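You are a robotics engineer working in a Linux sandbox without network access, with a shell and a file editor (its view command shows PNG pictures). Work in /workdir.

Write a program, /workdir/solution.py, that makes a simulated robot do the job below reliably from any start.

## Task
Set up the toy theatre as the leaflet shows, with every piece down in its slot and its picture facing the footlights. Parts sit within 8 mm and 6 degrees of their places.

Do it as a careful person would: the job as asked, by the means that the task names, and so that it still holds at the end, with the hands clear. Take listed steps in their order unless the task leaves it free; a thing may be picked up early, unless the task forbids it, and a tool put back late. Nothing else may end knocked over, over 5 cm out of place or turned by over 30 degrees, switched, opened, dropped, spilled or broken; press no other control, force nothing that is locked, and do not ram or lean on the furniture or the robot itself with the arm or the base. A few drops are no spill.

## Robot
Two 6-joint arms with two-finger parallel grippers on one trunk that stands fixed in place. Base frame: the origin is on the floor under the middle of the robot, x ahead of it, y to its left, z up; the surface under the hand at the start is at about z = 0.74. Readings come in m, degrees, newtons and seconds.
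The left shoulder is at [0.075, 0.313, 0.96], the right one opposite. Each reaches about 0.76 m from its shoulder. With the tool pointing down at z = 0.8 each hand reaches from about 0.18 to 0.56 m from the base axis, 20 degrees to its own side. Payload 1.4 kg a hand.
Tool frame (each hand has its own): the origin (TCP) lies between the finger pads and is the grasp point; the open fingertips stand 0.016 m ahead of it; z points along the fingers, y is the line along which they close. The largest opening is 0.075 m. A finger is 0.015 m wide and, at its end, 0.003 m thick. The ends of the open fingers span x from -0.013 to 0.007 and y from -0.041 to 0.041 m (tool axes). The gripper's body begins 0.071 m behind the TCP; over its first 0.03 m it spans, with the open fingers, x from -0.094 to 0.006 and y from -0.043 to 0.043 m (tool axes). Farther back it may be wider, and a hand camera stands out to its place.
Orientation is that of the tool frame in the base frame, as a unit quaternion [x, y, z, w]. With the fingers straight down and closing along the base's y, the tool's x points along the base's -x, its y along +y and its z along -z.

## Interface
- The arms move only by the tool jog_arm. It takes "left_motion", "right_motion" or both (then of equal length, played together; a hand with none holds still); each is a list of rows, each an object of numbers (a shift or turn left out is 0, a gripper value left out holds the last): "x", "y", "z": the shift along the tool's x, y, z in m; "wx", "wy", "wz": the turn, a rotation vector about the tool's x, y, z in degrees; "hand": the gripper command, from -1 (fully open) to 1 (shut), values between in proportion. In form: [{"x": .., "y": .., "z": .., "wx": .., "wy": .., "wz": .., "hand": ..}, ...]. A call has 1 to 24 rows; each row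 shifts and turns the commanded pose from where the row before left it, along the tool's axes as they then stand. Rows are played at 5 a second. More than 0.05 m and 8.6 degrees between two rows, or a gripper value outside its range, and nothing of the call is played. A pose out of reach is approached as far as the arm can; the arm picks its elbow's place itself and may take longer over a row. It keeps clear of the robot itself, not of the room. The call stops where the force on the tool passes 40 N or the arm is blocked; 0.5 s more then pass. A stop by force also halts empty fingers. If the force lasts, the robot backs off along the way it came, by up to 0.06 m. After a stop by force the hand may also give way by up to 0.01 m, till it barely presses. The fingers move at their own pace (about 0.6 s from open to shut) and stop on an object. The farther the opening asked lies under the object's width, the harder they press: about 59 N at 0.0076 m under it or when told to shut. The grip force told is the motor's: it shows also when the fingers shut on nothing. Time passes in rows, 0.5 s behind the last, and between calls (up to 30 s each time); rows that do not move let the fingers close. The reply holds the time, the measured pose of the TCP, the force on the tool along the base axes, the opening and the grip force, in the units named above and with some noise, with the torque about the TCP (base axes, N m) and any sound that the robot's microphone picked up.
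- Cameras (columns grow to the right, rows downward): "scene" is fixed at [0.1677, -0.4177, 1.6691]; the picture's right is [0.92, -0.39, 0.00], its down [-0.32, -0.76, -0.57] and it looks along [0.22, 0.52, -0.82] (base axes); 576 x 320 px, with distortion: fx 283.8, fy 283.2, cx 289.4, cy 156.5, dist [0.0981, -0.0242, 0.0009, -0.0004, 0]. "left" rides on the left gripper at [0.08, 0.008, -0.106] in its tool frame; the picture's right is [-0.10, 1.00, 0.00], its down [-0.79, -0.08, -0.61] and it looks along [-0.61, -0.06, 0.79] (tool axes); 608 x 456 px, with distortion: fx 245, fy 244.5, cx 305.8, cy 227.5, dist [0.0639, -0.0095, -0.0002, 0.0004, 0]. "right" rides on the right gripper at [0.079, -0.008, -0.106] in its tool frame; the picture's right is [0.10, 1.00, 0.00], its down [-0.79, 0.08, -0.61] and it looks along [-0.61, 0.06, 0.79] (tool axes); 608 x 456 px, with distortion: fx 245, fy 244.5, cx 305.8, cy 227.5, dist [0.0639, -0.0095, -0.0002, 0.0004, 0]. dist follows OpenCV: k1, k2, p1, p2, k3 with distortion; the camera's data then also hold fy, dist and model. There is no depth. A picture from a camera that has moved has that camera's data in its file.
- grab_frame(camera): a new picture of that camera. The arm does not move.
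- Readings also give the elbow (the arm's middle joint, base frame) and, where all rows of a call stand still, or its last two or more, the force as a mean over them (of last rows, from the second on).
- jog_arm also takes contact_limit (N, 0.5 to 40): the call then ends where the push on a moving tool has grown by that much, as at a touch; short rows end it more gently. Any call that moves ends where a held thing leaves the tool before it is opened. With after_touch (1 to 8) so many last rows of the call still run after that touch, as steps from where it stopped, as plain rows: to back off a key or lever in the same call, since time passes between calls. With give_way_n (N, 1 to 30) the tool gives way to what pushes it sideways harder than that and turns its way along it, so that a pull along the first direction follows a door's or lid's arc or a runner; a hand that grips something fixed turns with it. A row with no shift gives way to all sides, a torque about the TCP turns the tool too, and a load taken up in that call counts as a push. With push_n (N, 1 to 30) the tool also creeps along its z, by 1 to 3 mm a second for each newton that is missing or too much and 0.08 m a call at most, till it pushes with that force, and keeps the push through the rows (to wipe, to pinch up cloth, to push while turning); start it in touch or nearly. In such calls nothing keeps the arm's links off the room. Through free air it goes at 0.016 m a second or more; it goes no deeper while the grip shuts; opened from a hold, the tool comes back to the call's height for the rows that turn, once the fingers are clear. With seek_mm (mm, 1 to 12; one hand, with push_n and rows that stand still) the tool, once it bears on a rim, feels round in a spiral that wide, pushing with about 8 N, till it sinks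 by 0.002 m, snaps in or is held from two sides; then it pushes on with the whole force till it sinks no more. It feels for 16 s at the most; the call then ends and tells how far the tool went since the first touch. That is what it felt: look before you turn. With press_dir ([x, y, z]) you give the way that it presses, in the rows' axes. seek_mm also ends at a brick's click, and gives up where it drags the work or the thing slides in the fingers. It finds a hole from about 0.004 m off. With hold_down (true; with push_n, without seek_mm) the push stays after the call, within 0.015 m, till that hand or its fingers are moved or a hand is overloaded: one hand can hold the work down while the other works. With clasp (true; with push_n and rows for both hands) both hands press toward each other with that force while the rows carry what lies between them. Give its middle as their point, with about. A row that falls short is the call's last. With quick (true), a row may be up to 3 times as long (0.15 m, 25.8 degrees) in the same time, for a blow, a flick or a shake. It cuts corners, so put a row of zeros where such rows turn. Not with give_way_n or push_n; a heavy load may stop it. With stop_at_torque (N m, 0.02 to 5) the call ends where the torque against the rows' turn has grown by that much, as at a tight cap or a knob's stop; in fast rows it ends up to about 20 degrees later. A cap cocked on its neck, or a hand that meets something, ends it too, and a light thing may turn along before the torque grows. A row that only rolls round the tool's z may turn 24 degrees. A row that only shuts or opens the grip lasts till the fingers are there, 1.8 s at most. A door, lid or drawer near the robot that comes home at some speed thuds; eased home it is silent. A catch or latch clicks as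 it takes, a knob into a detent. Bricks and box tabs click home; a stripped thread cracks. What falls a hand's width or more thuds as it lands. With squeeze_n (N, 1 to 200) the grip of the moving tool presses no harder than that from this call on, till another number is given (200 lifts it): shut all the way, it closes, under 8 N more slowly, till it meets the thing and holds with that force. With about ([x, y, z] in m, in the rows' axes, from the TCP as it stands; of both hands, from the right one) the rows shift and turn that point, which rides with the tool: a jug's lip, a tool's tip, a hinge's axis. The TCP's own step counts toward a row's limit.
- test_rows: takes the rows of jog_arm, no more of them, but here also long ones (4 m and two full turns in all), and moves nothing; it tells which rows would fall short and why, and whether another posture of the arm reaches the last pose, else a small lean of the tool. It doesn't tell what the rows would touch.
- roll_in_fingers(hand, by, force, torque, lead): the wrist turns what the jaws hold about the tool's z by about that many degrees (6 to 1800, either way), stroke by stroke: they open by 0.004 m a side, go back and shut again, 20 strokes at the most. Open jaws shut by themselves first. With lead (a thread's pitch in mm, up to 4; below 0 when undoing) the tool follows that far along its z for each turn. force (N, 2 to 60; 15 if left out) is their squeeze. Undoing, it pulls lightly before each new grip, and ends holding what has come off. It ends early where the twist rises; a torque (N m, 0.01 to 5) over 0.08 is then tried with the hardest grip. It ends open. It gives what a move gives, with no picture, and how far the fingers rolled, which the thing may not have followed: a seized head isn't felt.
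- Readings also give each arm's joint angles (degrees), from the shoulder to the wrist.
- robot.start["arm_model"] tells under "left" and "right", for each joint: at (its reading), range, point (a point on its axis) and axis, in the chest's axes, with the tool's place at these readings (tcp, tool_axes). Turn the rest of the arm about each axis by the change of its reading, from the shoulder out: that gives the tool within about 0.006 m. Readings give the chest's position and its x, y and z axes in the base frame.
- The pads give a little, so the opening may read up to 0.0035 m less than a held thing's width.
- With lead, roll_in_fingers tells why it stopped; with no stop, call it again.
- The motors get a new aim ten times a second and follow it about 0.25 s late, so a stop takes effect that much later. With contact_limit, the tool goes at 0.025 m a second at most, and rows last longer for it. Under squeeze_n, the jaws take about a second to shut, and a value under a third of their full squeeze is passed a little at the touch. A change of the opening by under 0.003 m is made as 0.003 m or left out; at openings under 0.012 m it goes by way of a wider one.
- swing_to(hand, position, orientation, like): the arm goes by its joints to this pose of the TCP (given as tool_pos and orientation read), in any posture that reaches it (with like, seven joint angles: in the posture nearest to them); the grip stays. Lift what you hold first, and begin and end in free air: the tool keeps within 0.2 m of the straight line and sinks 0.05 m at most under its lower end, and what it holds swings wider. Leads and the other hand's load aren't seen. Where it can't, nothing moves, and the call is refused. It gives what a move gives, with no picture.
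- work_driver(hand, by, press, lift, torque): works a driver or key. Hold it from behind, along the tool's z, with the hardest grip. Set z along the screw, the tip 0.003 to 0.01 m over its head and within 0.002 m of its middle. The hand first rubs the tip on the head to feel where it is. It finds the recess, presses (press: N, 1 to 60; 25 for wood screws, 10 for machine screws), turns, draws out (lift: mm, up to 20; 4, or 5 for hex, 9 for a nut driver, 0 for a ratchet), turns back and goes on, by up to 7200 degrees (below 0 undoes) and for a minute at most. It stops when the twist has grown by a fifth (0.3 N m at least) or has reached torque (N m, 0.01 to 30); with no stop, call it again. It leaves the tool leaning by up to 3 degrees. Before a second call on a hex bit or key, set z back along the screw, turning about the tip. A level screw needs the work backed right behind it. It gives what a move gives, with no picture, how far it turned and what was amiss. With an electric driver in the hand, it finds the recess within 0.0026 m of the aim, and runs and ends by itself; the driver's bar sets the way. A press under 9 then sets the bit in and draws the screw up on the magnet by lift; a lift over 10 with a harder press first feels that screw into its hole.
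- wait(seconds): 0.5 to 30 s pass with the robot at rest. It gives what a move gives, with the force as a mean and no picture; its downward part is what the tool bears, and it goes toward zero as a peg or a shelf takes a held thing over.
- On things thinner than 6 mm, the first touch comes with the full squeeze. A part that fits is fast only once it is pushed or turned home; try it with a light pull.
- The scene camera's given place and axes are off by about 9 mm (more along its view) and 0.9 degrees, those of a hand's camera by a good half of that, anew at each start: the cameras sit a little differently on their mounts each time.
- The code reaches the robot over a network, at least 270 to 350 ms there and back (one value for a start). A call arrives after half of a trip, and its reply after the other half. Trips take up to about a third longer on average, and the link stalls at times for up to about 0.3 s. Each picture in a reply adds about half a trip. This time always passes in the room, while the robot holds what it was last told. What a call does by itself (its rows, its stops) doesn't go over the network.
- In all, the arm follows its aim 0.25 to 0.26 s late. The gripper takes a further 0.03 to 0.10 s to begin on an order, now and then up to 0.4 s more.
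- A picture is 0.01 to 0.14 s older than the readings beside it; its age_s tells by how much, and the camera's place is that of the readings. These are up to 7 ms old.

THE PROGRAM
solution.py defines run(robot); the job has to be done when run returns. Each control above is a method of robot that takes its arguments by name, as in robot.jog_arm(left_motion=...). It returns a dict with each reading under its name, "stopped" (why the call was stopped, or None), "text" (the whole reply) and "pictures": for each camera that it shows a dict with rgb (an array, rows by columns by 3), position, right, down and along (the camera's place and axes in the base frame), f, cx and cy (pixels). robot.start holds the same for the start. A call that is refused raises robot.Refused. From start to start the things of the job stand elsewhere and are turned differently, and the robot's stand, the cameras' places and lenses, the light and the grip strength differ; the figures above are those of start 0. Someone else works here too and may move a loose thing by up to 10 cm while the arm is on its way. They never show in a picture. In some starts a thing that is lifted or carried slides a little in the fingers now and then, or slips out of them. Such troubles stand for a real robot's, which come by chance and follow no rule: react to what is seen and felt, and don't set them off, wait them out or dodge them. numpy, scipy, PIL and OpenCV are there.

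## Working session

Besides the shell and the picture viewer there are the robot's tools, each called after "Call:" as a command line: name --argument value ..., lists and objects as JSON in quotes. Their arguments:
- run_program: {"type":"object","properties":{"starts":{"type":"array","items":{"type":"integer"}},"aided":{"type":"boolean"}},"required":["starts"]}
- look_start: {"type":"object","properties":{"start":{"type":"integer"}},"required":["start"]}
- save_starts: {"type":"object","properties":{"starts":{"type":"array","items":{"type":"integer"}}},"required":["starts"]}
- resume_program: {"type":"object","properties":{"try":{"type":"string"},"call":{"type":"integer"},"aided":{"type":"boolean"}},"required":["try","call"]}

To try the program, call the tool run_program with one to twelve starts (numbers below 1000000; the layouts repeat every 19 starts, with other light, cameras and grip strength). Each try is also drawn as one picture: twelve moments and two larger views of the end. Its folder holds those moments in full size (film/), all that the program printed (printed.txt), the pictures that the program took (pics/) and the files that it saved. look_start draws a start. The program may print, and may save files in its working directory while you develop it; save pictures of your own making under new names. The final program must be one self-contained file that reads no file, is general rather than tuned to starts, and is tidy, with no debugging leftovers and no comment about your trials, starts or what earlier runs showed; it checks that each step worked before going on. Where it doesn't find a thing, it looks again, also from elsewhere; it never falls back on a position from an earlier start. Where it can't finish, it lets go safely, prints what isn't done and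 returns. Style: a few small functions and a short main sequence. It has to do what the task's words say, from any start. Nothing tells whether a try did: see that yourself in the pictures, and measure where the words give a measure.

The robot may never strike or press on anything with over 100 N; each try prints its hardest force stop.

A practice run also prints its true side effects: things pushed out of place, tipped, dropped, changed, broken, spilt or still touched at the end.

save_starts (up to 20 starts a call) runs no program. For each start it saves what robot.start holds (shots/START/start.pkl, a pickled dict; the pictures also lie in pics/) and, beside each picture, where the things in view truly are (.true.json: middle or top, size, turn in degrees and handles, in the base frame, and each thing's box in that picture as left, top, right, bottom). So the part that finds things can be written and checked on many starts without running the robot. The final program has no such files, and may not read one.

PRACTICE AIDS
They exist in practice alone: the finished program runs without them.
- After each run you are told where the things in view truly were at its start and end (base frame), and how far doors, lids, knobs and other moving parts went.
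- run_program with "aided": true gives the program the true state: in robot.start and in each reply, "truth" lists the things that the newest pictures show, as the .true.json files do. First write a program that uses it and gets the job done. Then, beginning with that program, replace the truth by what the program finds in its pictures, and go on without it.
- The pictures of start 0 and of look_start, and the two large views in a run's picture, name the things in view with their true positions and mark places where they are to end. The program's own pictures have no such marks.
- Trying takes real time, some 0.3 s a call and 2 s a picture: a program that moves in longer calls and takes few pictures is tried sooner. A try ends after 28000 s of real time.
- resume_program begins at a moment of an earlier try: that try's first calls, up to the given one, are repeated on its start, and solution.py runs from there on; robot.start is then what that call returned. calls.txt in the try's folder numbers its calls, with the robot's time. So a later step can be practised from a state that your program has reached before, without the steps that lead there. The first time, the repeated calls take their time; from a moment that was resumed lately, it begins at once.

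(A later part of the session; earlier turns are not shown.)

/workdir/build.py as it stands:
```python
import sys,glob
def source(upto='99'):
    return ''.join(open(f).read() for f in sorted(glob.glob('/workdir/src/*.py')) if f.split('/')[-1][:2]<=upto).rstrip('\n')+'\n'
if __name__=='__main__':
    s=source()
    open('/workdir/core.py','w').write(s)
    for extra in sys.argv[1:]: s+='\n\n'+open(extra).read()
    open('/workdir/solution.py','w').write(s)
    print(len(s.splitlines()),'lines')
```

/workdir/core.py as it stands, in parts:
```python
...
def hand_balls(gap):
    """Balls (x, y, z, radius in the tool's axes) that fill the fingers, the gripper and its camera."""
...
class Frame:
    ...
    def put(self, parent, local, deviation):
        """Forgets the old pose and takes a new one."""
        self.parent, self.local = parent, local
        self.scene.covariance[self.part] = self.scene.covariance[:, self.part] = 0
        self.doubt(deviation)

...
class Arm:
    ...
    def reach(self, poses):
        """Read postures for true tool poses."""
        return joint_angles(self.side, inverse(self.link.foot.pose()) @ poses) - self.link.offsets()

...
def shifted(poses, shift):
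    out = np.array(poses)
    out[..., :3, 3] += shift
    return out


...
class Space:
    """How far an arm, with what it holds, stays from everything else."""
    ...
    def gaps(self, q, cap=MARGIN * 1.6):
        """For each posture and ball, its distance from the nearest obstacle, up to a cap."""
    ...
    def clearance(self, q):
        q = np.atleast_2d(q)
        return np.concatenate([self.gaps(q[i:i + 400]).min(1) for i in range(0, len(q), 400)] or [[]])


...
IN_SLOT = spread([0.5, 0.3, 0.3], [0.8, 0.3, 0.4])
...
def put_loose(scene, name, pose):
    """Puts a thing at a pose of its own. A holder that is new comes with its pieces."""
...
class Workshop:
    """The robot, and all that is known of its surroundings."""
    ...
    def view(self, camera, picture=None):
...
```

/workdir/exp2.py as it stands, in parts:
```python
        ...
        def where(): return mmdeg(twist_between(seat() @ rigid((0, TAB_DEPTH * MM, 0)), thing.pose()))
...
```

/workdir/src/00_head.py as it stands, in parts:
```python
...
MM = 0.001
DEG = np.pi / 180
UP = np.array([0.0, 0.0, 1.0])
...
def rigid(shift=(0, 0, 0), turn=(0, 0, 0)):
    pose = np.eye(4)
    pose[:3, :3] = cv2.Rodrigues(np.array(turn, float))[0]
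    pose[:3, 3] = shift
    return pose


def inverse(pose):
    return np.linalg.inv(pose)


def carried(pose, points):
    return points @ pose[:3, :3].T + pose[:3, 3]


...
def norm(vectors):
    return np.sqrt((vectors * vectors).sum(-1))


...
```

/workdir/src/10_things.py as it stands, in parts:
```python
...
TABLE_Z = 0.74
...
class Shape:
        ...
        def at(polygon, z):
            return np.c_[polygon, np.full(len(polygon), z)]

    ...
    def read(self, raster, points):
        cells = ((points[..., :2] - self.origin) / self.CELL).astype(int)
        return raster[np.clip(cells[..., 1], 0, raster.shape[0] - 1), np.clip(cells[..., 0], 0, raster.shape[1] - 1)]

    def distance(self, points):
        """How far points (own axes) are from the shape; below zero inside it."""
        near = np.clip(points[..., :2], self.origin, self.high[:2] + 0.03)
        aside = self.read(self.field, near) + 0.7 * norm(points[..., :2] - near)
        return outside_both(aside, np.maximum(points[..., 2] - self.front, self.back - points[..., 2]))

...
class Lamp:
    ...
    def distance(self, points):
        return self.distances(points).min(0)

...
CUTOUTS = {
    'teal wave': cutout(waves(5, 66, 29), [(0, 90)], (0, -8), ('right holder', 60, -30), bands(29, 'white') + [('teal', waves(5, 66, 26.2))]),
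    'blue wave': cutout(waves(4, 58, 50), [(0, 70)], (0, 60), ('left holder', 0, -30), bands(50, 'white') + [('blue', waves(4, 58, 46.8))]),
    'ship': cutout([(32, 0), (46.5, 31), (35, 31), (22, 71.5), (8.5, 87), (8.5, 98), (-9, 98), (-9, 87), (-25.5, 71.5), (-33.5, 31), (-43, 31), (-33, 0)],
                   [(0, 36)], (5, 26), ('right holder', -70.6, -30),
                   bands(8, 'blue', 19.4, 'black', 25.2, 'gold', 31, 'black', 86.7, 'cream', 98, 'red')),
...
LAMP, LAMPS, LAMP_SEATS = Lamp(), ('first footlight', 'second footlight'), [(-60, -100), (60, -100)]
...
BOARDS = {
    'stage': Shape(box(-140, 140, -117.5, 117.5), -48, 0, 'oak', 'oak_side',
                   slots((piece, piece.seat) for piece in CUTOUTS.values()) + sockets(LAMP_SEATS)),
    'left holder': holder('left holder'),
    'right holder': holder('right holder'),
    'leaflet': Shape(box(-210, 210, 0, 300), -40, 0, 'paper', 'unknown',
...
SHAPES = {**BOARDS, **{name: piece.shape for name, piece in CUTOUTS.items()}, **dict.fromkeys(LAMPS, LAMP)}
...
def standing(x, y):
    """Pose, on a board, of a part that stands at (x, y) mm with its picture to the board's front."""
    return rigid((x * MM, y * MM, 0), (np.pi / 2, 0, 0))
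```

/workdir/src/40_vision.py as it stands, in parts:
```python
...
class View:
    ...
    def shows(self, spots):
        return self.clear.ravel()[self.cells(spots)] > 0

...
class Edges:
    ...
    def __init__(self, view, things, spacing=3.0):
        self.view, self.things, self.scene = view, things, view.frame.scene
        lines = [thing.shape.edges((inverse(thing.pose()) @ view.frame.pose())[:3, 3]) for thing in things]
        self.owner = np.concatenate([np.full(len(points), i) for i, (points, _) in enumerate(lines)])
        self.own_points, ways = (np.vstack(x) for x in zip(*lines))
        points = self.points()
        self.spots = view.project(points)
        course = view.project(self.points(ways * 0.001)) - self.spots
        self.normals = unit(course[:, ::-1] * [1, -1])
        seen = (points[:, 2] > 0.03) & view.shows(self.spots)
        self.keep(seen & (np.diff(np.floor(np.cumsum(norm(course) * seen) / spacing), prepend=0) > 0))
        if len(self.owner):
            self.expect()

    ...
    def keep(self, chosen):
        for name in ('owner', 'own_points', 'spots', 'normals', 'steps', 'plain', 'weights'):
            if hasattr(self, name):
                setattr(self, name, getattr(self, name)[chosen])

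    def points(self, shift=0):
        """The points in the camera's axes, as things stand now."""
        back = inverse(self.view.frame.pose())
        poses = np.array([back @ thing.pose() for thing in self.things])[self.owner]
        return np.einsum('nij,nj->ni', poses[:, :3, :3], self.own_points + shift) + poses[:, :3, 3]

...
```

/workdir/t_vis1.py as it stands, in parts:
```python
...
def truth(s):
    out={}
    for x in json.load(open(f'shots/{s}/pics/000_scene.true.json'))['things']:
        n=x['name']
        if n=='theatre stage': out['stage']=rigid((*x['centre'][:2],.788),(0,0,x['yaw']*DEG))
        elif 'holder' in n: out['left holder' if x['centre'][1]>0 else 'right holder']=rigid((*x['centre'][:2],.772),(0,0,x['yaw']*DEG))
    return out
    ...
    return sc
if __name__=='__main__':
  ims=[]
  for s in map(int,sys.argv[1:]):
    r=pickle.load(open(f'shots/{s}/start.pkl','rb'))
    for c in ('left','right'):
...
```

View /workdir/start0/pics/000_scene.png

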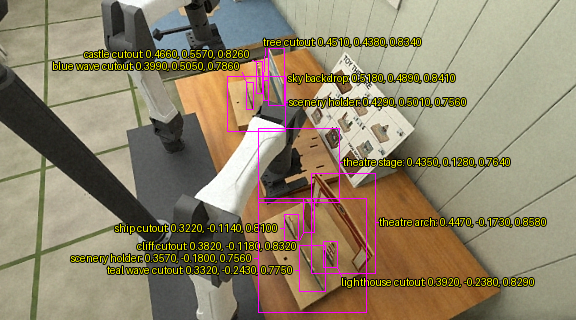

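```bash
cd /workdir && python3 - <<'E'
import re
s=open('src/40_vision.py').read()
s=s.replace("""        seen = (points[:, 2] > 0.03) & view.shows(self.spots)
        self.keep(""","""        self.steps, self.plain, self.weights = np.zeros((len(points), 7, 3)), np.zeros(len(points), bool), np.zeros(len(points))
        seen = (points[:, 2] > 0.03) & view.shows(self.spots)
        self.keep(""")
s=s.replace("""            if hasattr(self, name):
                setattr(self, name, getattr(self, name)[chosen])""","""            setattr(self, name, getattr(self, name)[chosen])""")
open('src/40_vision.py','w').write(s)
E
python3 build.py && time OPENBLAS_NUM_THREADS=1 python3 t_glob.py
```

```text
1361 lines

 0 s:right 0.77 leafl 0.82 | l:leafl 0.55 stage 0.96 left  0.94 | r:right 0.93 stage 0.81 | (-9,5,1)(5,4,1)(6,1,-0) 8s
     bulbs 
 1 s:left  0.96 leafl 0.87 | l:left  0.96 stage 0.99 right 0.98 | r:right 0.89 | (-5,-4,0)(-4,-7,-0)(-5,-3,1) 7s
     bulbs 0.54:L0 0.50:L0 0.42:L1 0.40:L1 0.38:L1 0.19:(0.50,-0.36) 0.17:(0.46,-0.40) 0.14:(0.54,-0.40) 
 2 s:left  0.94 right 0.82 leafl 0.86 | l:left  0.96 right 0.94 leafl 0.87 stage 1.00 | r:right 0.95 stage 1.00 leafl 0.95 | (5,-2,-1)(4,-1,-0)(5,-1,-1) 7s
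     bulbs 0.40:L0 0.31:L0 0.31:L1 0.30:L0 0.23:L1 0.15:L0 
 3 s:left  0.90 leafl 0.90 | l:left  0.96 leafl 0.97 stage 1.00 right 0.96 | r:right 0.95 stage 0.96 leafl 0.91 | (-1,-4,-0)(5,-2,-1)(4,-3,-0) 8s
     bulbs 0.48:L0 0.46:L0 0.37:L0 
 4 s:left  0.95 leafl 0.83 | l:left  0.95 leafl 0.92 stage 1.00 | r:stage 0.97 leafl 0.83 right 0.89 | (-3,-1,0)(-2,-2,0)(-1,0,0) 7s
     bulbs 0.50:L0 0.38:L0 0.34:L0 0.29:L0 
 5 s:stage 0.99 left  0.90 right 0.74 leafl 0.91 | l:left  0.95 stage 1.00 leafl 0.95 | r:right 0.95 stage 0.92 left  0.91 leafl 1.00 | (4,4,0)(5,0,0)(6,5,1) 6s
     bulbs 0.43:L0 0.39:L0 
 6 s:stage 0.98 left  0.91 right 0.83 leafl 0.85 | l:left  0.94 stage 0.97 right 0.95 leafl 0.95 | r:right 0.95 stage 1.00 left  0.80 leafl 0.97 | (-0,0,0)(-1,1,-1)(0,-1,-0) 5s
     bulbs 0.55:L0 0.49:L0 0.45:L0 0.35:L1 0.31:L1 0.27:L1 
 7 s:left  0.73 right 0.78 leafl 0.91 | l:left  0.94 leafl 0.96 stage 0.99 | r:right 0.97 left  0.87 stage 1.00 leafl 1.00 | (-2,-1,-0)(-2,-2,0)(-2,-0,-0) 6s
     bulbs 0.53:L1 0.45:L0 0.44:L1 0.41:L0 0.36:L0 0.35:L0 0.27:L1 
 8 s:left  0.94 leafl 0.89 | l:left  0.94 leafl 0.70 stage 0.99 right 0.93 | r:right 0.93 stage 1.00 leafl 1.00 | (-1,1,0)(1,0,0)(1,1,-0) 8s
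     bulbs 0.50:L0 0.42:L0 0.40:L0 0.37:L1 0.37:L1 0.22:(0.66,-0.46) 0.20:(0.66,-0.46) 
 9 s:stage 0.99 left  0.84 right 0.89 leafl 0.86 | l:left  0.95 stage 1.00 right 0.98 leafl 0.83 | r:right 0.91 stage 0.97 leafl 0.64 | (-2,-1,-0)(-1,-2,0)(-1,0,-0) 6s
     bulbs 0.44:L0 0.40:L0 0.36:L0 0.35:L0 0.22:L1 
10 s:stage 0.96 left  0.87 right 0.76 leafl 0.90 | l:left  0.94 stage 1.00 right 1.00 leafl 0.93 | r:right 0.89 | (1,-7,-0)(8,2,0)(8,-0,-1) 6s
     bulbs 0.46:L0 0.37:L0 0.32:L0 0.32:L1 0.29:L1 
11 s:left  0.90 right 0.74 leafl 0.87 | l:left  0.94 right 0.84 leafl 0.89 stage 1.00 | r:right 0.98 stage 1.00 left  0.85 leafl 1.00 | (1,2,0)(-1,-3,1)(-1,2,0) 7s
     bulbs 0.52:L0 0.39:L0 0.34:L1 0.23:L0 0.16:L0 
12 s:stage 0.96 left  0.79 right 0.87 leafl 0.91 | l:left  0.91 right 0.95 stage 0.99 leafl 1.00 | r:right 0.94 stage 1.00 leafl 0.77 | (5,-4,0)(7,-4,0)(7,-1,-0) 5s
     bulbs 0.53:L1 0.52:L0 0.46:L1 0.42:L1 0.41:L1 0.40:L0 0.37:L1 0.36:L0 0.32:L1 0.29:L0 0.25:(0.82,-0.51) 0.22:(0.83,-0.50) 
13 s:stage 0.96 left  0.91 right 0.89 leafl 0.79 | l:left  0.97 stage 1.00 right 1.00 leafl 0.94 | r:right 0.94 stage 0.99 left  0.97 leafl 0.94 | (-4,-1,-0)(-4,-0,-1)(-5,-1,-0) 6s
     bulbs 0.44:L1 0.38:L1 0.37:L0 0.23:L0 
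14 s:left  0.95 leafl 0.80 | l:left  0.97 leafl 0.93 stage 1.00 | r:stage 1.00 leafl 1.00 right 0.93 | (0,1,-1)(2,2,0)(2,-2,-0) 7s
     bulbs 0.54:L0 0.49:L0 0.45:L0 0.43:L0 0.41:L1 0.38:L1 0.34:L1 0.20:(0.57,-0.27) 0.19:(0.63,-0.40) 0.17:(0.64,-0.45) 0.17:(0.61,-0.33) 0.15:(0.52,-0.44) 0.14:(0.59,-0.49) 0.13:(0.53,-0.47) 
15 s:stage 0.99 left  0.95 right 0.90 leafl 0.80 | l:right 0.92 left  0.97 stage 0.99 leafl 0.97 | r:right 0.96 stage 1.00 left  0.87 leafl 1.00 | (-3,-0,-0)(-2,3,-0)(-3,-3,-0) 5s
     bulbs 0.49:L0 0.39:L0 0.32:L1 0.28:L1 0.28:(0.59,-0.45) 0.23:L1 0.22:L0 0.18:(0.80,0.42) 0.17:(0.59,-0.45) 0.14:(0.17,-0.10) 
16 s:stage 1.00 left  1.00 right 0.71 leafl 0.82 | l:left  0.95 stage 1.00 leafl 0.89 | r:right 0.97 stage 0.99 left  0.92 leafl 1.00 | (3,1,-0)(4,1,0)(3,0,0) 6s
     bulbs 0.48:L1 0.45:L1 0.43:L1 0.39:L1 0.30:L0 0.28:L0 0.20:L0 
17 s:stage 0.98 left  0.84 right 0.80 leafl 0.92 | l:left  0.95 stage 0.99 right 0.97 leafl 1.00 | r:right 0.96 stage 1.00 leafl 0.88 | (6,0,-0)(5,1,0)(6,1,-0) 5s
     bulbs 0.54:L0 0.47:L0 0.42:L1 0.38:L0 0.35:L1 0.28:L1 0.23:L0 
18 s:stage 0.95 left  0.85 leafl 0.88 | l:left  0.91 stage 1.00 leafl 1.00 right 0.95 | r:right 0.90 stage 1.00 leafl 0.96 | (3,2,-0)(1,3,-1)(3,-0,0) 6s
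     bulbs 0.51:L0 0.47:L0 0.34:L0 0.14:(0.82,0.37) 0.14:(0.17,0.23) 
real	1m3.640s
user	2m0.115s
sys	0m0.921s
```

```bash
cd /workdir && python3 - <<'E'
import json
for s in range(19):
    L={}
    for c in ('left','right','scene'):
        for x in json.load(open(f'shots/{s}/pics/000_{c}.true.json'))['things']:
            if 'foot' in x['name'] or 'leaf' in x['name']: L[tuple(x['centre'])]=x
    print(s,[(x['name'][:5],x['centre'],x.get('yaw'),x['size'] if x['centre'][2]<.757 else '') for x in L.values()])
print(x)
E
cat exp2.py; tail -30 runs/010_start13/dev.txt; ls runs/011_start11; cat runs/011_start11/printed.txt | tail
```

```text
0 [('brass', [0.547, 0.3, 0.76], 51.0, ''), ('brass', [0.499, -0.06, 0.76], -116.0, '')]
1 [('brass', [0.302, 0.157, 0.76], 131.0, ''), ('brass', [0.6, -0.244, 0.76], -136.0, '')]
2 [('brass', [0.597, 0.07, 0.76], 112.0, ''), ('brass', [0.262, -0.196, 0.76], 4.0, '')]
3 [('brass', [0.315, 0.301, 0.76], 94.0, ''), ('brass', [0.318, -0.291, 0.76], -179.0, '')]
4 [('brass', [0.563, 0.364, 0.76], -67.0, ''), ('brass', [0.267, -0.262, 0.76], 16.0, '')]
5 [('brass', [0.248, -0.161, 0.76], 13.0, '')]
6 [('brass', [0.557, 0.238, 0.76], 28.0, ''), ('brass', [0.26, -0.327, 0.76], 87.0, '')]
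7 [('brass', [0.34, 0.319, 0.76], 0.0, ''), ('brass', [0.325, -0.189, 0.76], 88.0, '')]
8 [('brass', [0.294, 0.159, 0.76], -9.0, ''), ('brass', [0.601, -0.081, 0.76], 166.0, '')]
9 [('brass', [0.58, 0.268, 0.76], -91.0, ''), ('brass', [0.275, -0.056, 0.76], 0.0, '')]
10 [('brass', [0.328, 0.467, 0.76], -24.0, ''), ('brass', [0.602, -0.17, 0.76], -38.0, '')]
11 [('brass', [0.282, 0.519, 0.749], 24.0, [0.018, 0.018, 0.04]), ('brass', [0.572, -0.375, 0.76], 68.0, '')]
12 [('brass', [0.301, 0.169, 0.76], -113.0, ''), ('brass', [0.312, -0.073, 0.76], -128.0, '')]
13 [('brass', [0.203, 0.364, 0.76], 157.0, ''), ('brass', [0.217, -0.355, 0.76], 63.0, ''), ('leafl', [0.651, -0.099, 0.873], -92.0, '')]
14 [('brass', [0.32, 0.291, 0.76], -70.0, ''), ('brass', [0.65, -0.228, 0.76], 12.0, '')]
15 [('brass', [0.235, 0.507, 0.749], 108.0, [0.018, 0.018, 0.04]), ('brass', [0.585, 0.043, 0.76], 34.0, '')]
16 [('brass', [0.336, 0.526, 0.76], -162.0, ''), ('brass', [0.52, -0.224, 0.76], -34.0, '')]
17 [('brass', [0.292, 0.232, 0.76], -174.0, ''), ('brass', [0.324, -0.07, 0.76], -168.0, '')]
18 [('brass', [0.451, 0.3, 0.76], -43.0, ''), ('brass', [0.257, -0.087, 0.76], 58.0, '')]
{'name': 'scenery holder', 'centre': [0.447, -0.22, 0.756], 'size': [0.275, 0.22, 0.032], 'yaw': -79.0, 'tilt': 0, 'foot_top_z': [0.74, 0.772], 'box': [263, 111, 319, 153]}

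def creep(arm, goal, n, where):
    """closed loop on joints using exact deflections"""
    for k in range(n):
        want = arm.reach(goal); err = want - arm.q; q0 = arm.q
        ways = np.sign(err) * (np.abs(err) > 0.02 * DEG)
        aim = np.where(ways == 0, arm.aim, np.where(ways == arm.ways, arm.aim + err, arm.q + err + arm.servo.values[:, 0] + 0.8 * ways * arm.servo.values[:, 1]))
        arm.jog(arm.rows(arm.aim, aim)); arm.aim = aim; arm.ways = np.where(ways == 0, arm.ways, ways)
        say('  creep', where(), 'err', err / DEG, 'moved', (arm.q - q0) / DEG, 'defl', (arm.aim - arm.q) / DEG)
def body(robot):
    shop = Workshop(robot); survey(shop)
    for name, side in (('cliff', 'right'),):
        arm, thing, piece = take(shop, name, side); other = shop.other(arm)
        def seat(): return shop.things['stage'].pose() @ standing(*piece.seat)
        def tool(z=0, x=0, y=0, tilt=0): return seat() @ rigid((x * MM, (z + TAB_DEPTH) * MM, y * MM), (0, 0, tilt * DEG)) @ inverse(thing.local)
        def where(): return mmdeg(twist_between(seat() @ rigid((0, TAB_DEPTH * MM, 0)), thing.pose()))
        shop.go(arm, arm.reach(tool(15))); shop.look(side); say('above', where())
        shop.go(other, view_at(other, Space(other, arm), thing.pose()[:3, 3], unit(thing.pose()[:3, 2] + 0.8 * UP), 0.17))
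        shop.look(other.side); say('observed', where())
        for x, y in ((0, 0), (0, 1), (0, -1), (0, 1.8), (0, -1.8), (1.5, 0), (-1.5, 0), (2.7, 0), (-2.7, 0), (0, 2.6), (0, -2.6)):
            say('TRIAL', x, y)
            q0 = arm.q; arm.line([tool(3, x, y)], 0.004); arm.ways = np.sign(arm.q - q0); say('low', where(), (arm.aim - arm.q) / DEG)
            creep(arm, tool(1.5, x, y), 3, where)
            shop.look(other.side); say('observed', where())
            for z in (-1.5, -6, -12):
                aim = arm.aim + arm.reach(tool(z, x, y)) - arm.reach(tool({-1.5: 1.5, -6: -1.5, -12: -6}[z], x, y))
                arm.jog(arm.rows(arm.aim, (arm.aim + aim) / 2) + arm.rows((arm.aim + aim) / 2, aim)); arm.aim = aim
                say('  down', z, where(), arm.reading[side + '_force'])
            shop.look(other.side); say('observed', where())
            arm.line([tool(2, x, y), tool(14, x, y)], 0.005, free=False); say('out', where(), arm.reading[side + '_force'])
        # re-sync test
        arm.line(tool(25), 0.004); say('defl', (arm.aim - arm.q) / DEG, where())
        arm.jog([{'y': 0.006, 'wz': 2}]); T = tool_pose(side, arm.aim)
        r = robot.swing_to(hand=side, position=[float(v) for v in T[:3, 3]], orientation=[float(v) for v in Rotation.from_matrix(T[:3, :3]).as_quat()], like=arm.reading[side + '_joint angles'])
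        arm.reading = r; arm.link.went_to(read_posture(side, r)); say('swung', (arm.aim - arm.q) / DEG, where(), r['text'][-300:])
        for z in (15, 25): arm.line(tool(z), 0.004); say('defl', (arm.aim - arm.q) / DEG, where())
run = recorded(body)
[125 186s]   down -1.5 [-1.8  0.  -0.   0.3  0.1 -0.1] [0.6, 1.2, 1.2]
[126 187s]   down -6 [-1.2 -7.  -1.1  0.5  0.2  0.2] [2.3, 2.4, 1.7]
[127 188s]   down -12 [ -1.4 -12.8  -1.5   0.5   0.3   0.2] [1.9, 2.7, 1.9]
[128 188s] look left left ho:0.94/791 right h:0.91/601 stage:0.97/293 cliff:0.98/132 leaflet:0.79/87
[128 188s] observed [ -0.7 -13.5  -1.4   0.4   0.3   0.3]
[129 191s] out [-1.1 13.6  2.9 -0.2  0.  -0. ] [-1.3, -4.1, -1.2]
[129 191s] TRIAL 0 -2.6
[130 193s] low [-1.6  3.7 -3.4  0.2 -0.1 -0.1] [-0.21 -0.24  0.8  -0.34 -0.15 -0.44]
[131 194s]   creep [ 0.3 -0.3 -2.2 -0.2  0.3  0.1] err [-0.07 -0.3   0.99 -0.51  0.11 -0.17] moved [-0.08 -0.16  1.17 -0.61  0.22 -0.48] defl [-0.2  -1.06  0.62 -0.23  0.14 -0.13]
[132 195s]   creep [ 1.5  0.8 -2.4  0.  -0.   0.3] err [ 0.   -0.14 -0.18  0.11 -0.11  0.3 ] moved [ 0.05 -0.16  0.05  0.11 -0.31  0.34] defl [-0.24 -1.03 -0.43  0.3  -0.05  0.2 ]
[133 196s]   creep [-1.3  3.8 -3.7  0.  -0.1 -0.2] err [-0.04  0.02 -0.23 -0.    0.2  -0.04] moved [-0.16  0.25 -1.14  0.5   0.31 -0.06] defl [-0.12  0.2   0.49 -0.2   0.13 -0.24]
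[134 196s] look left left ho:0.94/789 right h:0.91/597 stage:0.97/300 cliff:0.97/137 leaflet:0.78/94
[134 196s] observed [-2.   3.7 -3.9 -0.  -0.  -0.3]
[135 198s]   down -1.5 [-1.3  1.7 -4.  -0.1 -0.1 -0.2] [-0.2, 0.3, 1.7]
[136 200s]   down -6 [-1.9 -2.2 -3.9 -0.1 -0.1 -0.2] [-0.2, 0.4, 2.7]
[137 201s]   down -12 [ -0.6 -12.1  -2.9  -0.3  -0.1   0.1] [2.6, 3.2, 2.2]
[138 201s] look left left ho:0.94/789 right h:0.91/596 stage:0.95/294 cliff:0.97/128 leaflet:0.82/88
[138 201s] observed [ -0.5 -12.7  -2.5  -0.4  -0.1   0.2]
[139 204s] out [ 0.1 12.6 -2.9 -0.1 -0.   0.2] [-5.7, -9.2, -3.7]
[140 206s] defl [ 0.17 -0.92 -0.2   0.38  0.1   0.4 ] [-1.  26.5 -0.1  0.2  0.2 -0.2]
[142 208s] swung [-0.12 -0.2   0.33 -0.36  0.12 -0.29] [-1.9 34.1  2.9  0.3 -0.2 -0.7] t: [0.03, -0.01, -0.06]
right_finger_gap: 0.0041
right_finger_force: 59.0
right_joint angles: [60.3, 39.6, 0.0, 49.9, 76.9, 86.6, -29.3]
right_elbow: [0.153, -0.1361, 1.163]
chest position: [-0.0, 0.0, 0.96]
chest axes: [[1.0, 0.0, 0.0], [0.0, 1.0, 0.0], [0.0, 0.0, 1.0]]
head pan, tilt: [-3.2, 61.4]
[143 210s] defl [-0.01  0.67 -0.12  0.01 -0.08 -0.16] [ 1.3 13.1  0.2 -0.2 -0.   0.1]
[144 211s] defl [ 0.2   0.84 -0.99  0.67 -0.42  0.46] [ 1.  23.5  1.5 -0.2  0.2  0.1]
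calls.txt
dev.txt
film
film.png
log.pkl
pics
printed.txt
solution.py
v000_left.jpg
v000_right.jpg
v000_scene.jpg
v002_left.jpg
v004_left.jpg
v006_left.jpg
v008_right.jpg
v010_right.jpg
v012_right.jpg
v015_left.jpg
v017_left.jpg
v019_right.jpg
v021_right.jpg
v022_scene.jpg
views.pkl
calls 23 real 37 cpu 10
```

```bash
cd /workdir && cat > src/80_grips.py <<'E'


# ---------------------------------------------------------------- choosing grips

AJAR = 0.017
BACK_OFF = rigid((0, 0, -0.035))
HANDOVER = 8.0


def tool_at(point, y, z):
    pose = rigid(point)
    pose[:3, :3] = np.c_[np.cross(y, z), y, z]
    return pose


def face_grips(shape):
    """Grips that pinch a cutout by its faces: the best one for each slant of the hand and each stretch of the outline."""
    spots = np.stack(np.meshgrid(np.arange(-0.14, 0.141, 0.004), np.arange(0.006, 0.2, 0.004), [0.0]), -1).reshape(-1, 3)
    spots = spots[np.abs(shape.read(shape.field, spots) + 0.005) < 0.01]
    pad = np.stack(np.meshgrid([-0.009, -0.003, 0.003], [0.0], [-0.006, 0.001, 0.008, 0.014]), -1).reshape(-1, 3)
    hand, best = hand_balls(0.005), {}
    for slant in np.arange(-110, 111, 10):
        for flip in (1, -1):
            turn = tool_at(np.zeros(3), flip * UP, np.array([np.sin(slant * DEG), -np.cos(slant * DEG), 0]))
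            cover = np.mean(shape.read(shape.field, spots[:, None] + carried(turn, pad)) < -0.001, 1)
            balls = spots[:, None] + carried(turn, hand[:, :3])
            body = (shape.distance(balls) - hand[:, 3])[:, hand[:, 2] < -0.06].min(1)
            over_foot = (balls[..., 1] - hand[:, 3]).min(1)
            faults = 3 * (1 - cover) + 12 * np.abs(spots[:, 0]) + 0.003 * abs(slant) + 0.008 / np.clip(over_foot, MM, 0.02)
            for i in np.flatnonzero((cover > 0.45) & (body > 0.008) & (over_foot > 0.004)):
                stretch = slant, flip, *np.round(spots[i, :2] / (0.1 * norm(shape.high - shape.low)))
                if faults[i] < best.get(stretch, [np.inf])[0]:
                    best[stretch] = faults[i], shifted(turn, spots[i]), 0.005, len(best) if stretch not in best else best[stretch][3]
    return list(best.values())


def barrel_grips():
    """Grips that take a footlight by its barrel. Those of one slant are of one kind."""
    return [(0.01 * abs(slant), rigid((0, 0.009, 0), (0, spin * DEG, 0)) @ rigid(turn=(0, 0, slant * DEG)) @ tool_at((0, 0.0105, 0), UP, [0, -1, 0]),
             2 * LAMP.RADIUS, kind) for kind, slant in enumerate(range(-70, 71, 10)) for spin in range(0, 360, 15)]


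class Grips:
    """Tool poses in a thing's own axes, with the width that each one spans and what speaks against it."""

    def __init__(self, shape):
        options = barrel_grips() if shape is LAMP else face_grips(shape)
        self.faults, self.poses, self.widths, self.kinds = (np.array(x) for x in zip(*options))


def strain(space, poses):
    """What speaks against each column of tool poses: nearness to a joint's limit or to a thing. Infinite where it can't be done."""
    q = space.arm.reach(poses)
    room, clear = space.arm.room(q).min(0), np.zeros(q.shape[1])
    reached = room > 2 * DEG
    clear[reached] = space.clearance(q[:, reached].reshape(-1, 6)).reshape(len(q), -1).min(0)
    return np.where(clear > 2 * MM, 10 * MM / np.maximum(clear, MM) + 8 * DEG / np.maximum(room, DEG), np.inf)


def working_strain(arm, thing, pose, grips, width):
    """The strain of taking a thing from a pose, or of leaving it there, with each grip."""
    tools = pose @ grips
    return strain(Space(arm, None, width + AJAR, without=thing), np.array([tools, shifted(tools, UP * (0.008 - thing.shape.low[1])), tools @ BACK_OFF]))
E
cat > t_feas.py <<'E'
from t_vis1 import *
class R:
    Refused=Exception
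def lamp_truth(s):
    L={}
    for c in ('left','right','scene'):
        for x in json.load(open(f'shots/{s}/pics/000_{c}.true.json'))['things']:
            if 'foot' in x['name']: L[tuple(x['centre'])]=x
    out=[]
    for x in L.values():
        c=x['centre']
        if c[2]>.757: out.append(rigid((c[0],c[1],TABLE_Z+LAMP.PEG),(np.pi/2,0,0)))
        else: out.append(rigid(c,(0,0,x['yaw']*DEG))@rigid((0,-.006,0)))
    return out
def shop_for(s):
    r=R(); r.start=pickle.load(open(f'shots/{s}/start.pkl','rb')); shop=Workshop(r)
    for n,T in truth(s).items(): put_loose(shop.scene,n,T)
    for n,T in zip(LAMPS,lamp_truth(s)): put_loose(shop.scene,n,T)
    return shop
GR={n:Grips(SHAPES[n]) for n in [*LAMPS,*CUTOUTS]}
def go(s):
    shop=shop_for(s); out=[]
    for n in GR:
        if n not in shop.things: continue
        th=shop.things[n]; G=GR[n]; row=''
        places=LAMP_SEATS if n in LAMPS else [CUTOUTS[n].seat]
        for side,arm in shop.arms.items():
            a=working_strain(arm,th,th.pose(),G.poses,G.widths[0])+G.faults; row+=f' {side[0]}{a.min():.0f}'
            for pl in places:
                b=working_strain(arm,th,shop.things['stage'].pose()@standing(*pl),G.poses,G.widths[0])
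                k=np.full(G.kinds.max()+1,np.inf); np.minimum.at(k,G.kinds,b); b=k[G.kinds]
                row+=f'/{(b+G.faults).min():.0f}/{(a+b).min():.0f}'
        out.append(n[:4]+row.replace('inf','-'))
        if n in LAMPS: del shop.things[n]
        else: th.put(shop.things['stage'],standing(*places[0]),IN_SLOT)
    return f'{s:2d} '+' | '.join(out)
if __name__=='__main__':
    print({n:len(g.poses) for n,g in GR.items()})
    from multiprocessing import Pool
    with Pool(2) as P: print('\n'.join(P.map(go,list(map(int,sys.argv[1:])) or range(19))))
E
time OPENBLAS_NUM_THREADS=1 python3 t_feas.py
```

```text
{'first footlight': 360, 'second footlight': 360, 'teal wave': 192, 'blue wave': 441, 'ship': 512, 'castle': 552, 'lighthouse': 412, 'tree': 556, 'cliff': 535, 'sky': 494, 'arch': 580}
 0 firs l1/3/4/3/4 r-/-/-/5/- | seco l3/3/6/3/6 r1/-/-/5/6 | teal l5/3/- r3/4/6 | blue l2/1/3 r-/1/- | ship l1/1/- r1/1/2 | cast l1/1/2 r-/1/- | ligh l-/1/- r2/-/- | tree l1/1/2 r-/1/- | clif l1/1/- r1/-/- | sky l1/1/1 r-/1/- | arch l2/1/- r2/3/-
 1 firs l1/3/3/3/3 r1/5/5/3/4 | seco l-/3/-/3/- r1/5/5/3/5 | teal l6/3/7 r3/5/- | blue l2/1/4 r-/-/- | ship l1/1/2 r1/2/4 | cast l2/1/- r-/1/- | ligh l-/2/- r2/-/- | tree l1/1/- r-/3/- | clif l2/1/2 r1/-/- | sky l1/-/- r-/3/- | arch l2/1/3 r3/1/6
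 2 firs l3/3/6/3/6 r-/3/-/3/- | seco l1/3/4/3/4 r1/3/4/3/4 | teal l-/4/- r3/3/6 | blue l2/1/4 r6/1/7 | ship l-/1/- r1/1/2 | cast l1/2/- r-/1/- | ligh l-/2/- r2/6/- | tree l1/1/2 r-/1/- | clif l-/1/- r2/1/3 | sky l4/2/- r5/1/- | arch l-/1/- r-/1/-
 3 firs l1/3/4/4/5 r1/3/6/5/7 | seco l-/3/-/4/- r-/3/-/5/- | teal l-/3/- r3/4/7 | blue l2/1/3 r-/3/- | ship l1/1/2 r1/1/- | cast l-/1/- r-/-/- | ligh l-/1/- r2/1/- | tree l-/1/- r-/1/- | clif l2/1/2 r2/1/4 | sky l-/1/- r-/3/- | arch l2/1/2 r5/1/-
 4 firs l1/3/4/3/4 r-/3/-/3/- | seco l1/3/5/3/5 r1/3/4/3/4 | teal l-/3/- r3/3/7 | blue l2/1/4 r-/1/- | ship l1/1/2 r1/1/2 | cast l1/1/- r-/1/- | ligh l-/1/- r3/-/- | tree l1/1/3 r2/1/2 | clif l2/1/5 r2/1/4 | sky l1/1/6 r-/2/- | arch l-/1/- r-/1/-
 5 firs l1/3/4/3/4 r1/3/4/3/4 | teal l-/3/- r3/3/7 | blue l2/1/3 r-/1/- | ship l1/1/2 r1/1/3 | cast l1/1/7 r-/1/- | ligh l-/1/- r2/-/- | tree l1/1/2 r3/1/- | clif l2/1/3 r1/1/3 | sky l1/1/4 r5/1/- | arch l5/1/5 r1/1/3
 6 firs l1/3/4/3/4 r-/3/-/3/- | seco l1/3/6/3/6 r1/3/4/3/4 | teal l-/3/- r3/3/6 | blue l2/1/4 r4/1/9 | ship l2/1/2 r1/1/2 | cast l1/1/- r-/1/- | ligh l-/1/- r3/4/- | tree l1/1/2 r1/1/2 | clif l-/1/- r2/1/3 | sky l1/1/5 r3/2/7 | arch l-/1/- r-/1/-
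 7 firs l1/3/4/4/5 r2/3/6/3/6 | seco l1/3/5/4/5 r1/3/4/3/3 | teal l-/4/- r4/4/5 | blue l2/-/- r-/2/- | ship l-/1/- r1/1/3 | cast l2/-/- r-/-/- | ligh l-/-/- r3/-/- | tree l2/1/- r2/1/- | clif l-/1/- r1/1/5 | sky l-/3/- r6/-/- | arch l-/1/- r3/1/-
 8 firs l1/3/4/3/3 r1/-/-/5/6 | seco l-/3/-/3/- r2/-/-/5/- | teal l6/3/- r3/4/6 | blue l2/1/3 r-/1/- | ship l1/1/- r1/1/2 | cast l1/1/2 r-/1/- | ligh l-/4/- r2/-/- | tree l1/1/2 r-/1/- | clif l2/1/- r2/-/- | sky l1/1/2 r-/1/- | arch l2/1/- r2/2/-
 9 firs l1/3/4/3/4 r-/3/-/3/- | seco l1/3/3/3/4 r1/3/4/3/3 | teal l-/3/- r3/4/5 | blue l2/1/3 r-/1/- | ship l6/1/7 r1/1/2 | cast l1/1/- r-/1/- | ligh l-/1/- r2/-/- | tree l1/1/2 r-/1/- | clif l-/1/- r2/2/4 | sky l2/1/- r-/2/- | arch l-/1/- r3/1/4
10 firs l1/3/4/3/4 r-/3/-/3/- | seco l-/3/-/3/- r1/3/5/3/5 | teal l6/3/7 r3/4/7 | blue l2/1/3 r-/1/- | ship l1/1/2 r1/1/- | cast l2/1/4 r-/2/- | ligh l-/1/- r2/1/4 | tree l2/1/3 r-/1/- | clif l2/1/2 r2/1/4 | sky l-/1/- r-/2/- | arch l2/1/3 r2/1/-
11 firs l-/4/-/5/- r-/3/-/3/- | seco l-/4/-/5/- r1/3/4/3/4 | teal l-/4/- r3/4/6 | blue l2/1/3 r3/1/- | ship l1/1/2 r1/1/2 | cast l1/1/2 r-/1/- | ligh l-/1/- r2/1/3 | tree l1/1/2 r2/1/- | clif l2/1/3 r1/1/2 | sky l1/1/2 r3/1/- | arch l2/1/2 r1/1/2
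12 firs l1/3/4/3/4 r1/4/5/3/4 | seco l1/3/4/3/4 r1/4/5/3/4 | teal l-/3/- r4/4/5 | blue l2/1/4 r-/2/- | ship l-/1/- r1/1/2 | cast l1/1/6 r-/1/- | ligh l-/1/- r2/-/- | tree l1/1/3 r2/1/3 | clif l-/1/- r3/-/- | sky l1/2/- r-/2/- | arch l-/1/- r3/1/3
13 firs l-/3/-/3/- r-/3/-/3/- | seco l-/3/-/3/- r1/3/4/3/4 | teal l-/3/- r3/3/7 | blue l2/1/3 r3/1/3 | ship l1/1/4 r1/1/2 | cast l1/1/9 r4/1/- | ligh l-/1/- r2/1/- | tree l1/1/2 r1/1/2 | clif l2/1/3 r1/1/2 | sky l1/1/2 r2/1/- | arch l-/1/- r1/1/3
14 firs l1/3/4/3/3 r1/5/6/4/6 | seco l-/3/-/3/- r2/5/8/4/6 | teal l-/3/- r3/4/6 | blue l2/1/3 r-/1/- | ship l1/1/- r1/1/2 | cast l2/1/2 r-/1/- | ligh l-/2/- r2/2/5 | tree l2/1/2 r-/1/- | clif l2/1/- r2/5/10 | sky l-/1/- r-/1/- | arch l4/1/- r-/1/-
15 firs l4/3/-/3/- r-/4/-/3/- | seco l1/3/5/3/5 r1/4/6/3/6 | teal l5/3/6 r4/4/5 | blue l2/1/3 r-/1/- | ship l1/1/2 r1/1/2 | cast l1/1/3 r-/3/- | ligh l-/1/- r2/-/- | tree l1/1/2 r-/1/- | clif l2/1/4 r1/-/- | sky l2/2/6 r-/2/- | arch l2/1/- r1/1/2
16 firs l4/3/7/3/7 r-/3/-/3/- | seco l-/3/-/3/- r1/3/4/3/4 | teal l-/3/- r3/4/7 | blue l2/1/3 r-/1/- | ship l1/1/2 r1/1/3 | cast l1/1/5 r-/1/- | ligh l-/1/- r2/-/- | tree l1/1/2 r-/1/- | clif l2/1/2 r1/2/4 | sky l2/1/4 r-/2/- | arch l4/1/5 r2/1/3
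17 firs l1/3/4/3/4 r1/3/5/3/5 | seco l1/3/4/3/4 r1/3/4/3/4 | teal l-/3/- r3/4/5 | blue l2/1/4 r-/1/- | ship l-/1/- r1/1/2 | cast l2/1/- r-/2/- | ligh l-/1/- r2/-/- | tree l2/1/4 r-/1/- | clif l-/1/- r2/3/5 | sky l-/2/- r-/2/- | arch l-/1/- r4/1/6
18 firs l4/3/7/3/7 r-/3/-/3/- | seco l1/3/4/3/4 r1/3/4/3/4 | teal l-/3/- r3/4/6 | blue l2/1/4 r-/1/- | ship l1/1/2 r1/1/2 | cast l1/1/- r-/1/- | ligh l-/1/- r2/-/- | tree l1/1/2 r2/1/3 | clif l-/1/- r2/1/4 | sky l1/1/3 r-/2/- | arch l-/1/- r-/1/-
real	0m12.772s
user	0m22.477s
sys	0m0.127s
```

```bash
cd /workdir && cat > tmp/d1.py <<'E'
import sys; sys.path.insert(0,'/workdir')
from t_feas import *
np.set_printoptions(linewidth=200, suppress=True, precision=1)
for s,n,side in ((3,1,'right'),(13,0,'left'),(13,1,'right'),(11,0,'left'),(15,0,'left')):
    shop=shop_for(s); th=shop.things[LAMPS[n]]; arm=shop.arms[side]; G=GR[LAMPS[0]]
    T=th.pose()@G.poses; q=arm.reach(T); room=arm.room(q); sp=Space(arm,None,.035,without=th); c=sp.clearance(q)
    print(s,th.pose()[:3,3]*1000,(room>2*DEG).sum(),(c>.002).sum(),((room>2*DEG)&(c>.002)).sum())
    print([ (k,(inverse(t.pose())@th.pose())[:3,3]*1000) for k,t in shop.things.items() if k in BOARDS])
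    for i in np.argsort(-np.minimum(c*1000,room/DEG))[:4]:
        g=sp.gaps(q[i])[0]; print('  ',i//24*10-70,i%24*15,q[i]/DEG,round(room[i]/DEG,1),round(c[i]*1000,1),g.argmin())
print(len(hand_balls(0)))
E
python3 tmp/d1.py
```

```text
3 [ 318. -291.  754.] 193 4 0
[('stage', array([-150.6, -397.5,  -34. ])), ('right holder', array([  78.7, -121.3,  -18. ])), ('left holder', array([ 671.2, -263.6,  -18. ]))]
   -30 180 [  2.5   6.2 158.4 -14.5  -1.2   2.1] 6.6 -1.2 5
   -40 195 [ -3.7   6.6 167.4 -32.5  11.9 -14.5] -2.4 -2.2 4
   -20 180 [  2.2  10.5 147.9   1.6  -0.7   2. ] 17.1 -2.6 11
   -30 195 [ -1.1   6.4 157.8 -13.2   8.  -14. ] 7.2 -3.0 4
13 [203. 364. 754.] 159 0 0
[('stage', array([-402.5, -137. ,  -34. ])), ('left holder', array([ -69.7, -121.4,  -18. ])), ('right holder', array([-756.4,  -44.5,  -18. ]))]
   -10 180 [ 22.3  -1.9 160.4  12.2  -3.8  22. ] 4.6 -6.5 57
   -10 165 [ 21.3  -2.  160.4  13.4  -5.9  35.9] 4.6 -6.5 57
   0 165 [ 15.8   6.8 152.7  20.5  -0.   30.8] 12.3 -6.5 11
   0 180 [ 18.9   7.7 151.6  20.7  -0.   18.9] 13.4 -6.5 10
13 [ 217. -355.  754.] 164 94 63
[('stage', array([ 316.7, -135.5,  -34. ])), ('left holder', array([642.2, -19.9, -18. ])), ('right holder', array([ -47.9, -167.9,  -18. ]))]
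   10 120 [-31.6  17.4 142.5  28.9   4.7  28. ] 22.5 16.6 4
   10 135 [-27.2  18.7 140.5  30.3   3.   17.6] 24.5 16.6 4
   10 180 [-13.4  19.1 139.9  30.7  -2.3 -13.2] 25.1 16.6 4
   10 105 [-35.7  15.4 145.4  26.9   6.3  38.8] 19.6 16.6 4
11 [284.4 513.5 749. ] 39 3 1
[('stage', array([-124.8,  530.5,  -39. ])), ('left holder', array([-214.4,   -9.5,  -23. ])), ('right holder', array([-831.4,  139. ,  -23. ]))]
   70 90 [ 48.3  31.2 118.8  38.4 -18.2 115.6] 2.4 3.1 0
   -70 270 [ 60.4  43.3 105.9  42.9 -16.  -51.9] 45.1 1.4 4
   -60 270 [ 63.4  50.7  97.9  51.5 -22.7 -46.5] 36.5 0.2 5
   -50 270 [ 65.7  59.   88.9  61.3 -28.7 -40.7] 26.7 -0.8 4
15 [240.7 508.9 749. ] 51 3 3
[('stage', array([-343.6, -186.5,  -39. ])), ('right holder', array([-648.9, -282.5,  -23. ])), ('left holder', array([ -43.4, -142.4,  -23. ]))]
   70 90 [ 52.4  16.5 144.5   2.3 -11.1  32.7] 20.5 3.1 0
   60 90 [ 56.8  13.8 153.  -11.  -18.3  34.9] 12.0 2.7 0
   50 90 [ 62.   14.7 160.5 -26.3 -26.5  36.5] 4.5 2.4 0
   40 90 [ 67.8  21.2 166.6 -45.4 -35.8  37.3] -1.6 0.4 57
58
```

```bash
cd /workdir && cat > tmp/d1.py <<'E'
import sys; sys.path.insert(0,'/workdir')
from t_feas import *
np.set_printoptions(linewidth=250, suppress=True, precision=0)
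SL=np.arange(-80,81,5); SP=np.arange(0,360,7.5)
def grips(sl,y=.0075,back=.0125): return np.array([rigid((0,y,0),(0,sp*DEG,0))@rigid(turn=(0,0,sl*DEG))@tool_at((0,back,0),UP,[0,-1,0]) for sp in SP])
print('slant      ',SL*1.)
for s in range(19):
    shop=shop_for(s); th=shop.things[LAMPS[0]]
    for side,arm in shop.arms.items():
        if s in (11,15) and side=='left': print(s,'pick     ',np.array([working_strain(arm,th,th.pose(),grips(sl),.018).min() for sl in SL]))
        if s in (11,15,0,3,13):
          for pl in LAMP_SEATS:
            print(s,side[0],pl[0],'   ',np.array([working_strain(arm,th,shop.things['stage'].pose()@rigid((0,0,.002))@standing(*pl),grips(sl),.018).min() for sl in SL]))
E
python3 tmp/d1.py | sed 's/inf/  -/g; s/\.//g'
```

```text
slant       [-80 -75 -70 -65 -60 -55 -50 -45 -40 -35 -30 -25 -20 -15 -10  -5   0   5  10  15  20  25  30  35  40  45  50  55  60  65  70  75  80]
0 l -60     [  -   -   -  3  3  3  3  3  2  2  2  2  2  2  2  2  2  2  2  3  3  4  4   -   -   -   -   -   -   -   -   -   -]
0 l 60     [  -   -   -  3  3  3  3  3  2  2  2  2  2  2  2  2  2  2  2  2  3  3  4   -   -   -   -   -   -   -   -   -   -]
0 r -60     [  -   -   -   -   -   -  5   -   -   -   -   -   -   -   -   -   -   -   -   -   -   -   -   -   -   -   -   -   -   -   -   -   -]
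0 r 60     [  -   -   -  3  3  3  3  3  3  3   -   -   -   -   -   -   -   -   -   -   -   -   -   -   -   -   -   -   -   -   -   -   -]
3 l -60     [  -   -   -  3  3  3  3  3  2  2  2  2  2  2  2  2  2  2  2  3  3  4  4   -   -   -   -   -   -   -   -   -   -]
3 l 60     [  -   -   -   -   -   -  5  3  2  2  2  3   -   -   -   -   -   -   -   -   -  5  5   -   -   -   -   -   -   -   -   -   -]
3 r -60     [  -   -   -  3  3  3  3  3  2  2  2  2  2  2  2  2  2  2  2  3  3  4  4   -   -   -   -   -   -   -   -   -   -]
3 r 60     [  -   -   -   -   -   -  5  3  2  2  2   -   -   -   -   -   -   -   -  5  5  4  5   -   -   -   -   -   -   -   -   -   -]
11 pick      [ 2  3  3  4   -   -   -   -   -   -   -   -   -   -   -   -   -   -   -   -   -   -   -   -   -   -   -   -   -   -  6  4  3]
11 l -60     [  -   -   -  3  3  3  3  2  2  2  2  2  2   -   -   -   -  3  3  3  3  4  5   -   -   -   -   -   -   -   -   -   -]
11 l 60     [  -   -   -   -   -   -  5  3  2  3   -   -   -   -   -   -   -   -   -   -   -   -   -   -   -   -   -   -   -   -   -   -   -]
11 r -60     [  -   -   -  3  3  3  3  3  2  2  2  2  2  2  2  2  2  2  2  3  3  3  4   -   -   -   -   -   -   -   -   -   -]
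11 r 60     [  -   -   -  3  3  3  3  3  2  2  2  2  2  2  4  3  2  2  2  3  3  4  4   -   -   -   -   -   -   -   -   -   -]
13 l -60     [  -   -   -   -   -  3  3  3  3  2  2  2  2  2  2  2  2  2  2  2  3  3  4   -   -   -   -   -   -   -   -   -   -]
13 l 60     [  -   -   -  4  3  3  3  3  2  2  2  2  2  2  2  2  2  2  2  3  3  4  4   -   -   -   -   -   -   -   -   -   -]
13 r -60     [  -   -   -   -  7  4  3  3  2  2  2  2  2  2  2  2  2  2  2  2  3  3  4   -   -   -   -   -   -   -   -   -   -]
13 r 60     [  -   -   -   -   -  3  3  3  3  2  2  2  2  2  2  2  2  2  2  2  3  3  4   -   -   -   -   -   -   -   -   -   -]
15 pick      [  -   -   -   -   -   -   -   -   -   -   -   -   -   -   -   -   -   -   -   -   -   -   -   -   -   -  5  4  3  3  2  2  2]
15 l -60     [  -   -   -  3  3  3  3  3  3  2  2  2  2  2  2  2  2  2  2  2  3  3  4   -   -   -   -   -   -   -   -   -   -]
15 l 60     [  -   -   -   -  6  3  3  3  2  2  2  2  2  2  2  2  2  2  2  2  3  3  4   -   -   -   -   -   -   -   -   -   -]
15 r -60     [  -   -   -  3  3  3  3  3  2  2  2  3   -   -   -   -   -   -   -   -   -  4  5   -   -   -   -   -   -   -   -   -   -]
15 r 60     [  -   -   -  3  3  3  3  3  2  2  2  2  2  2  2  2  2  2  2  3  3  4  4   -   -   -   -   -   -   -   -   -   -]
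```

```bash
cd /workdir && cat > tmp/d2.py <<'E'
import sys; sys.path.insert(0,'/workdir')
from t_feas import *
np.set_printoptions(linewidth=250, suppress=True, precision=1)
def ease(shop,poses,n):
    T=poses[:,None]@GR[n].poses
    out=[]
    for arm in shop.arms.values():
        room=np.min([arm.room(arm.reach(x)) for x in (T,shifted(T,UP*.03),T@BACK_OFF)],0)
        out.append((GR[n].faults+np.where(room>2*DEG,8*DEG/np.maximum(room,DEG),np.inf)).min(1))
    return np.min(out,0)
def go2(s):
    shop=shop_for(s); out=''
    for b in ('left holder','right holder','stage'):
        P=shop.things[b].pose()
        pend={n:standing(*(p.seat if b=='stage' else p.stock[1:])) for n,p in CUTOUTS.items() if b in('stage',p.stock[0])}
        now={n:ease(shop,(P@L)[None],n)[0] for n,L in pend.items()}
        if max(now.values())<4: continue
        out+=f'\n{s} {b} {P[:2,3]*1000} yaw {np.arctan2(P[1,0],P[0,0])/DEG:.0f} '+str({n:round(v,1) for n,v in now.items() if v>=4})
        for r in (0,.015,.03,.043):
            C=[(a,t) for a in (range(90,271,30) if r else [0]) for t in range(-24,25,8)]
            Ps=np.array([shifted(P@rigid(turn=(0,0,t*DEG)),r*np.array([np.cos(a*DEG),np.sin(a*DEG),0])) for a,t in C])
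            w=np.max([ease(shop,Ps@L,n) for n,L in pend.items()],0); i=w.argmin(); z=np.array([t==0 for a,t in C]); j=np.where(z,w,99).argmin()
            out+=f'\n     r={r*1000:.0f}: {C[i]} {w[i]:.1f}; no turn {C[j]} {w[j]:.1f}'
    return out
if __name__=='__main__':
    from multiprocessing import Pool
    with Pool(2) as P: print(''.join(P.map(go2,range(19))))
E
time OPENBLAS_NUM_THREADS=1 python3 tmp/d2.py
```

```text
2 right holder [ 456. -382.] yaw -108 {'arch': np.float64(inf)}
     r=0: (0, -24) 2.1; no turn (0, -24) 2.1
     r=15: (180, -24) 2.1; no turn (90, -24) 2.1
     r=30: (180, -24) 2.1; no turn (150, 0) 3.3
     r=43: (150, -24) 2.1; no turn (150, 0) 2.7
3 left holder [558. 389.] yaw -88 {'castle': np.float64(inf), 'tree': np.float64(inf), 'sky': np.float64(inf)}
     r=0: (0, -24) 1.5; no turn (0, -24) 1.5
     r=15: (150, -24) 1.4; no turn (90, -24) 1.4
     r=30: (150, -24) 1.0; no turn (90, -24) 1.4
     r=43: (150, -24) 0.9; no turn (90, -24) 1.4
10 left holder [476. 405.] yaw -87 {'sky': np.float64(inf)}
     r=0: (0, -24) 0.8; no turn (0, -24) 0.8
     r=15: (120, -24) 0.8; no turn (90, -24) 0.8
     r=30: (90, -24) 0.8; no turn (150, 0) 3.1
     r=43: (90, -24) 0.8; no turn (180, 0) 2.4
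14 left holder [508. 391.] yaw -100 {'sky': np.float64(inf)}
     r=0: (0, -24) 0.7; no turn (0, -24) 0.7
     r=15: (90, -24) 0.7; no turn (150, 0) 1.9
     r=30: (150, -24) 0.7; no turn (120, 0) 1.2
     r=43: (150, -24) 0.7; no turn (120, 0) 1.0
17 left holder [503. 367.] yaw -85 {'sky': np.float64(inf)}
     r=0: (0, -24) 1.0; no turn (0, -24) 1.0
     r=15: (150, -24) 0.9; no turn (90, -24) 0.9
     r=30: (120, -24) 0.9; no turn (90, -24) 0.9
     r=43: (120, -24) 0.8; no turn (90, -24) 0.9
real	0m5.486s
user	0m7.907s
sys	0m0.158s
```

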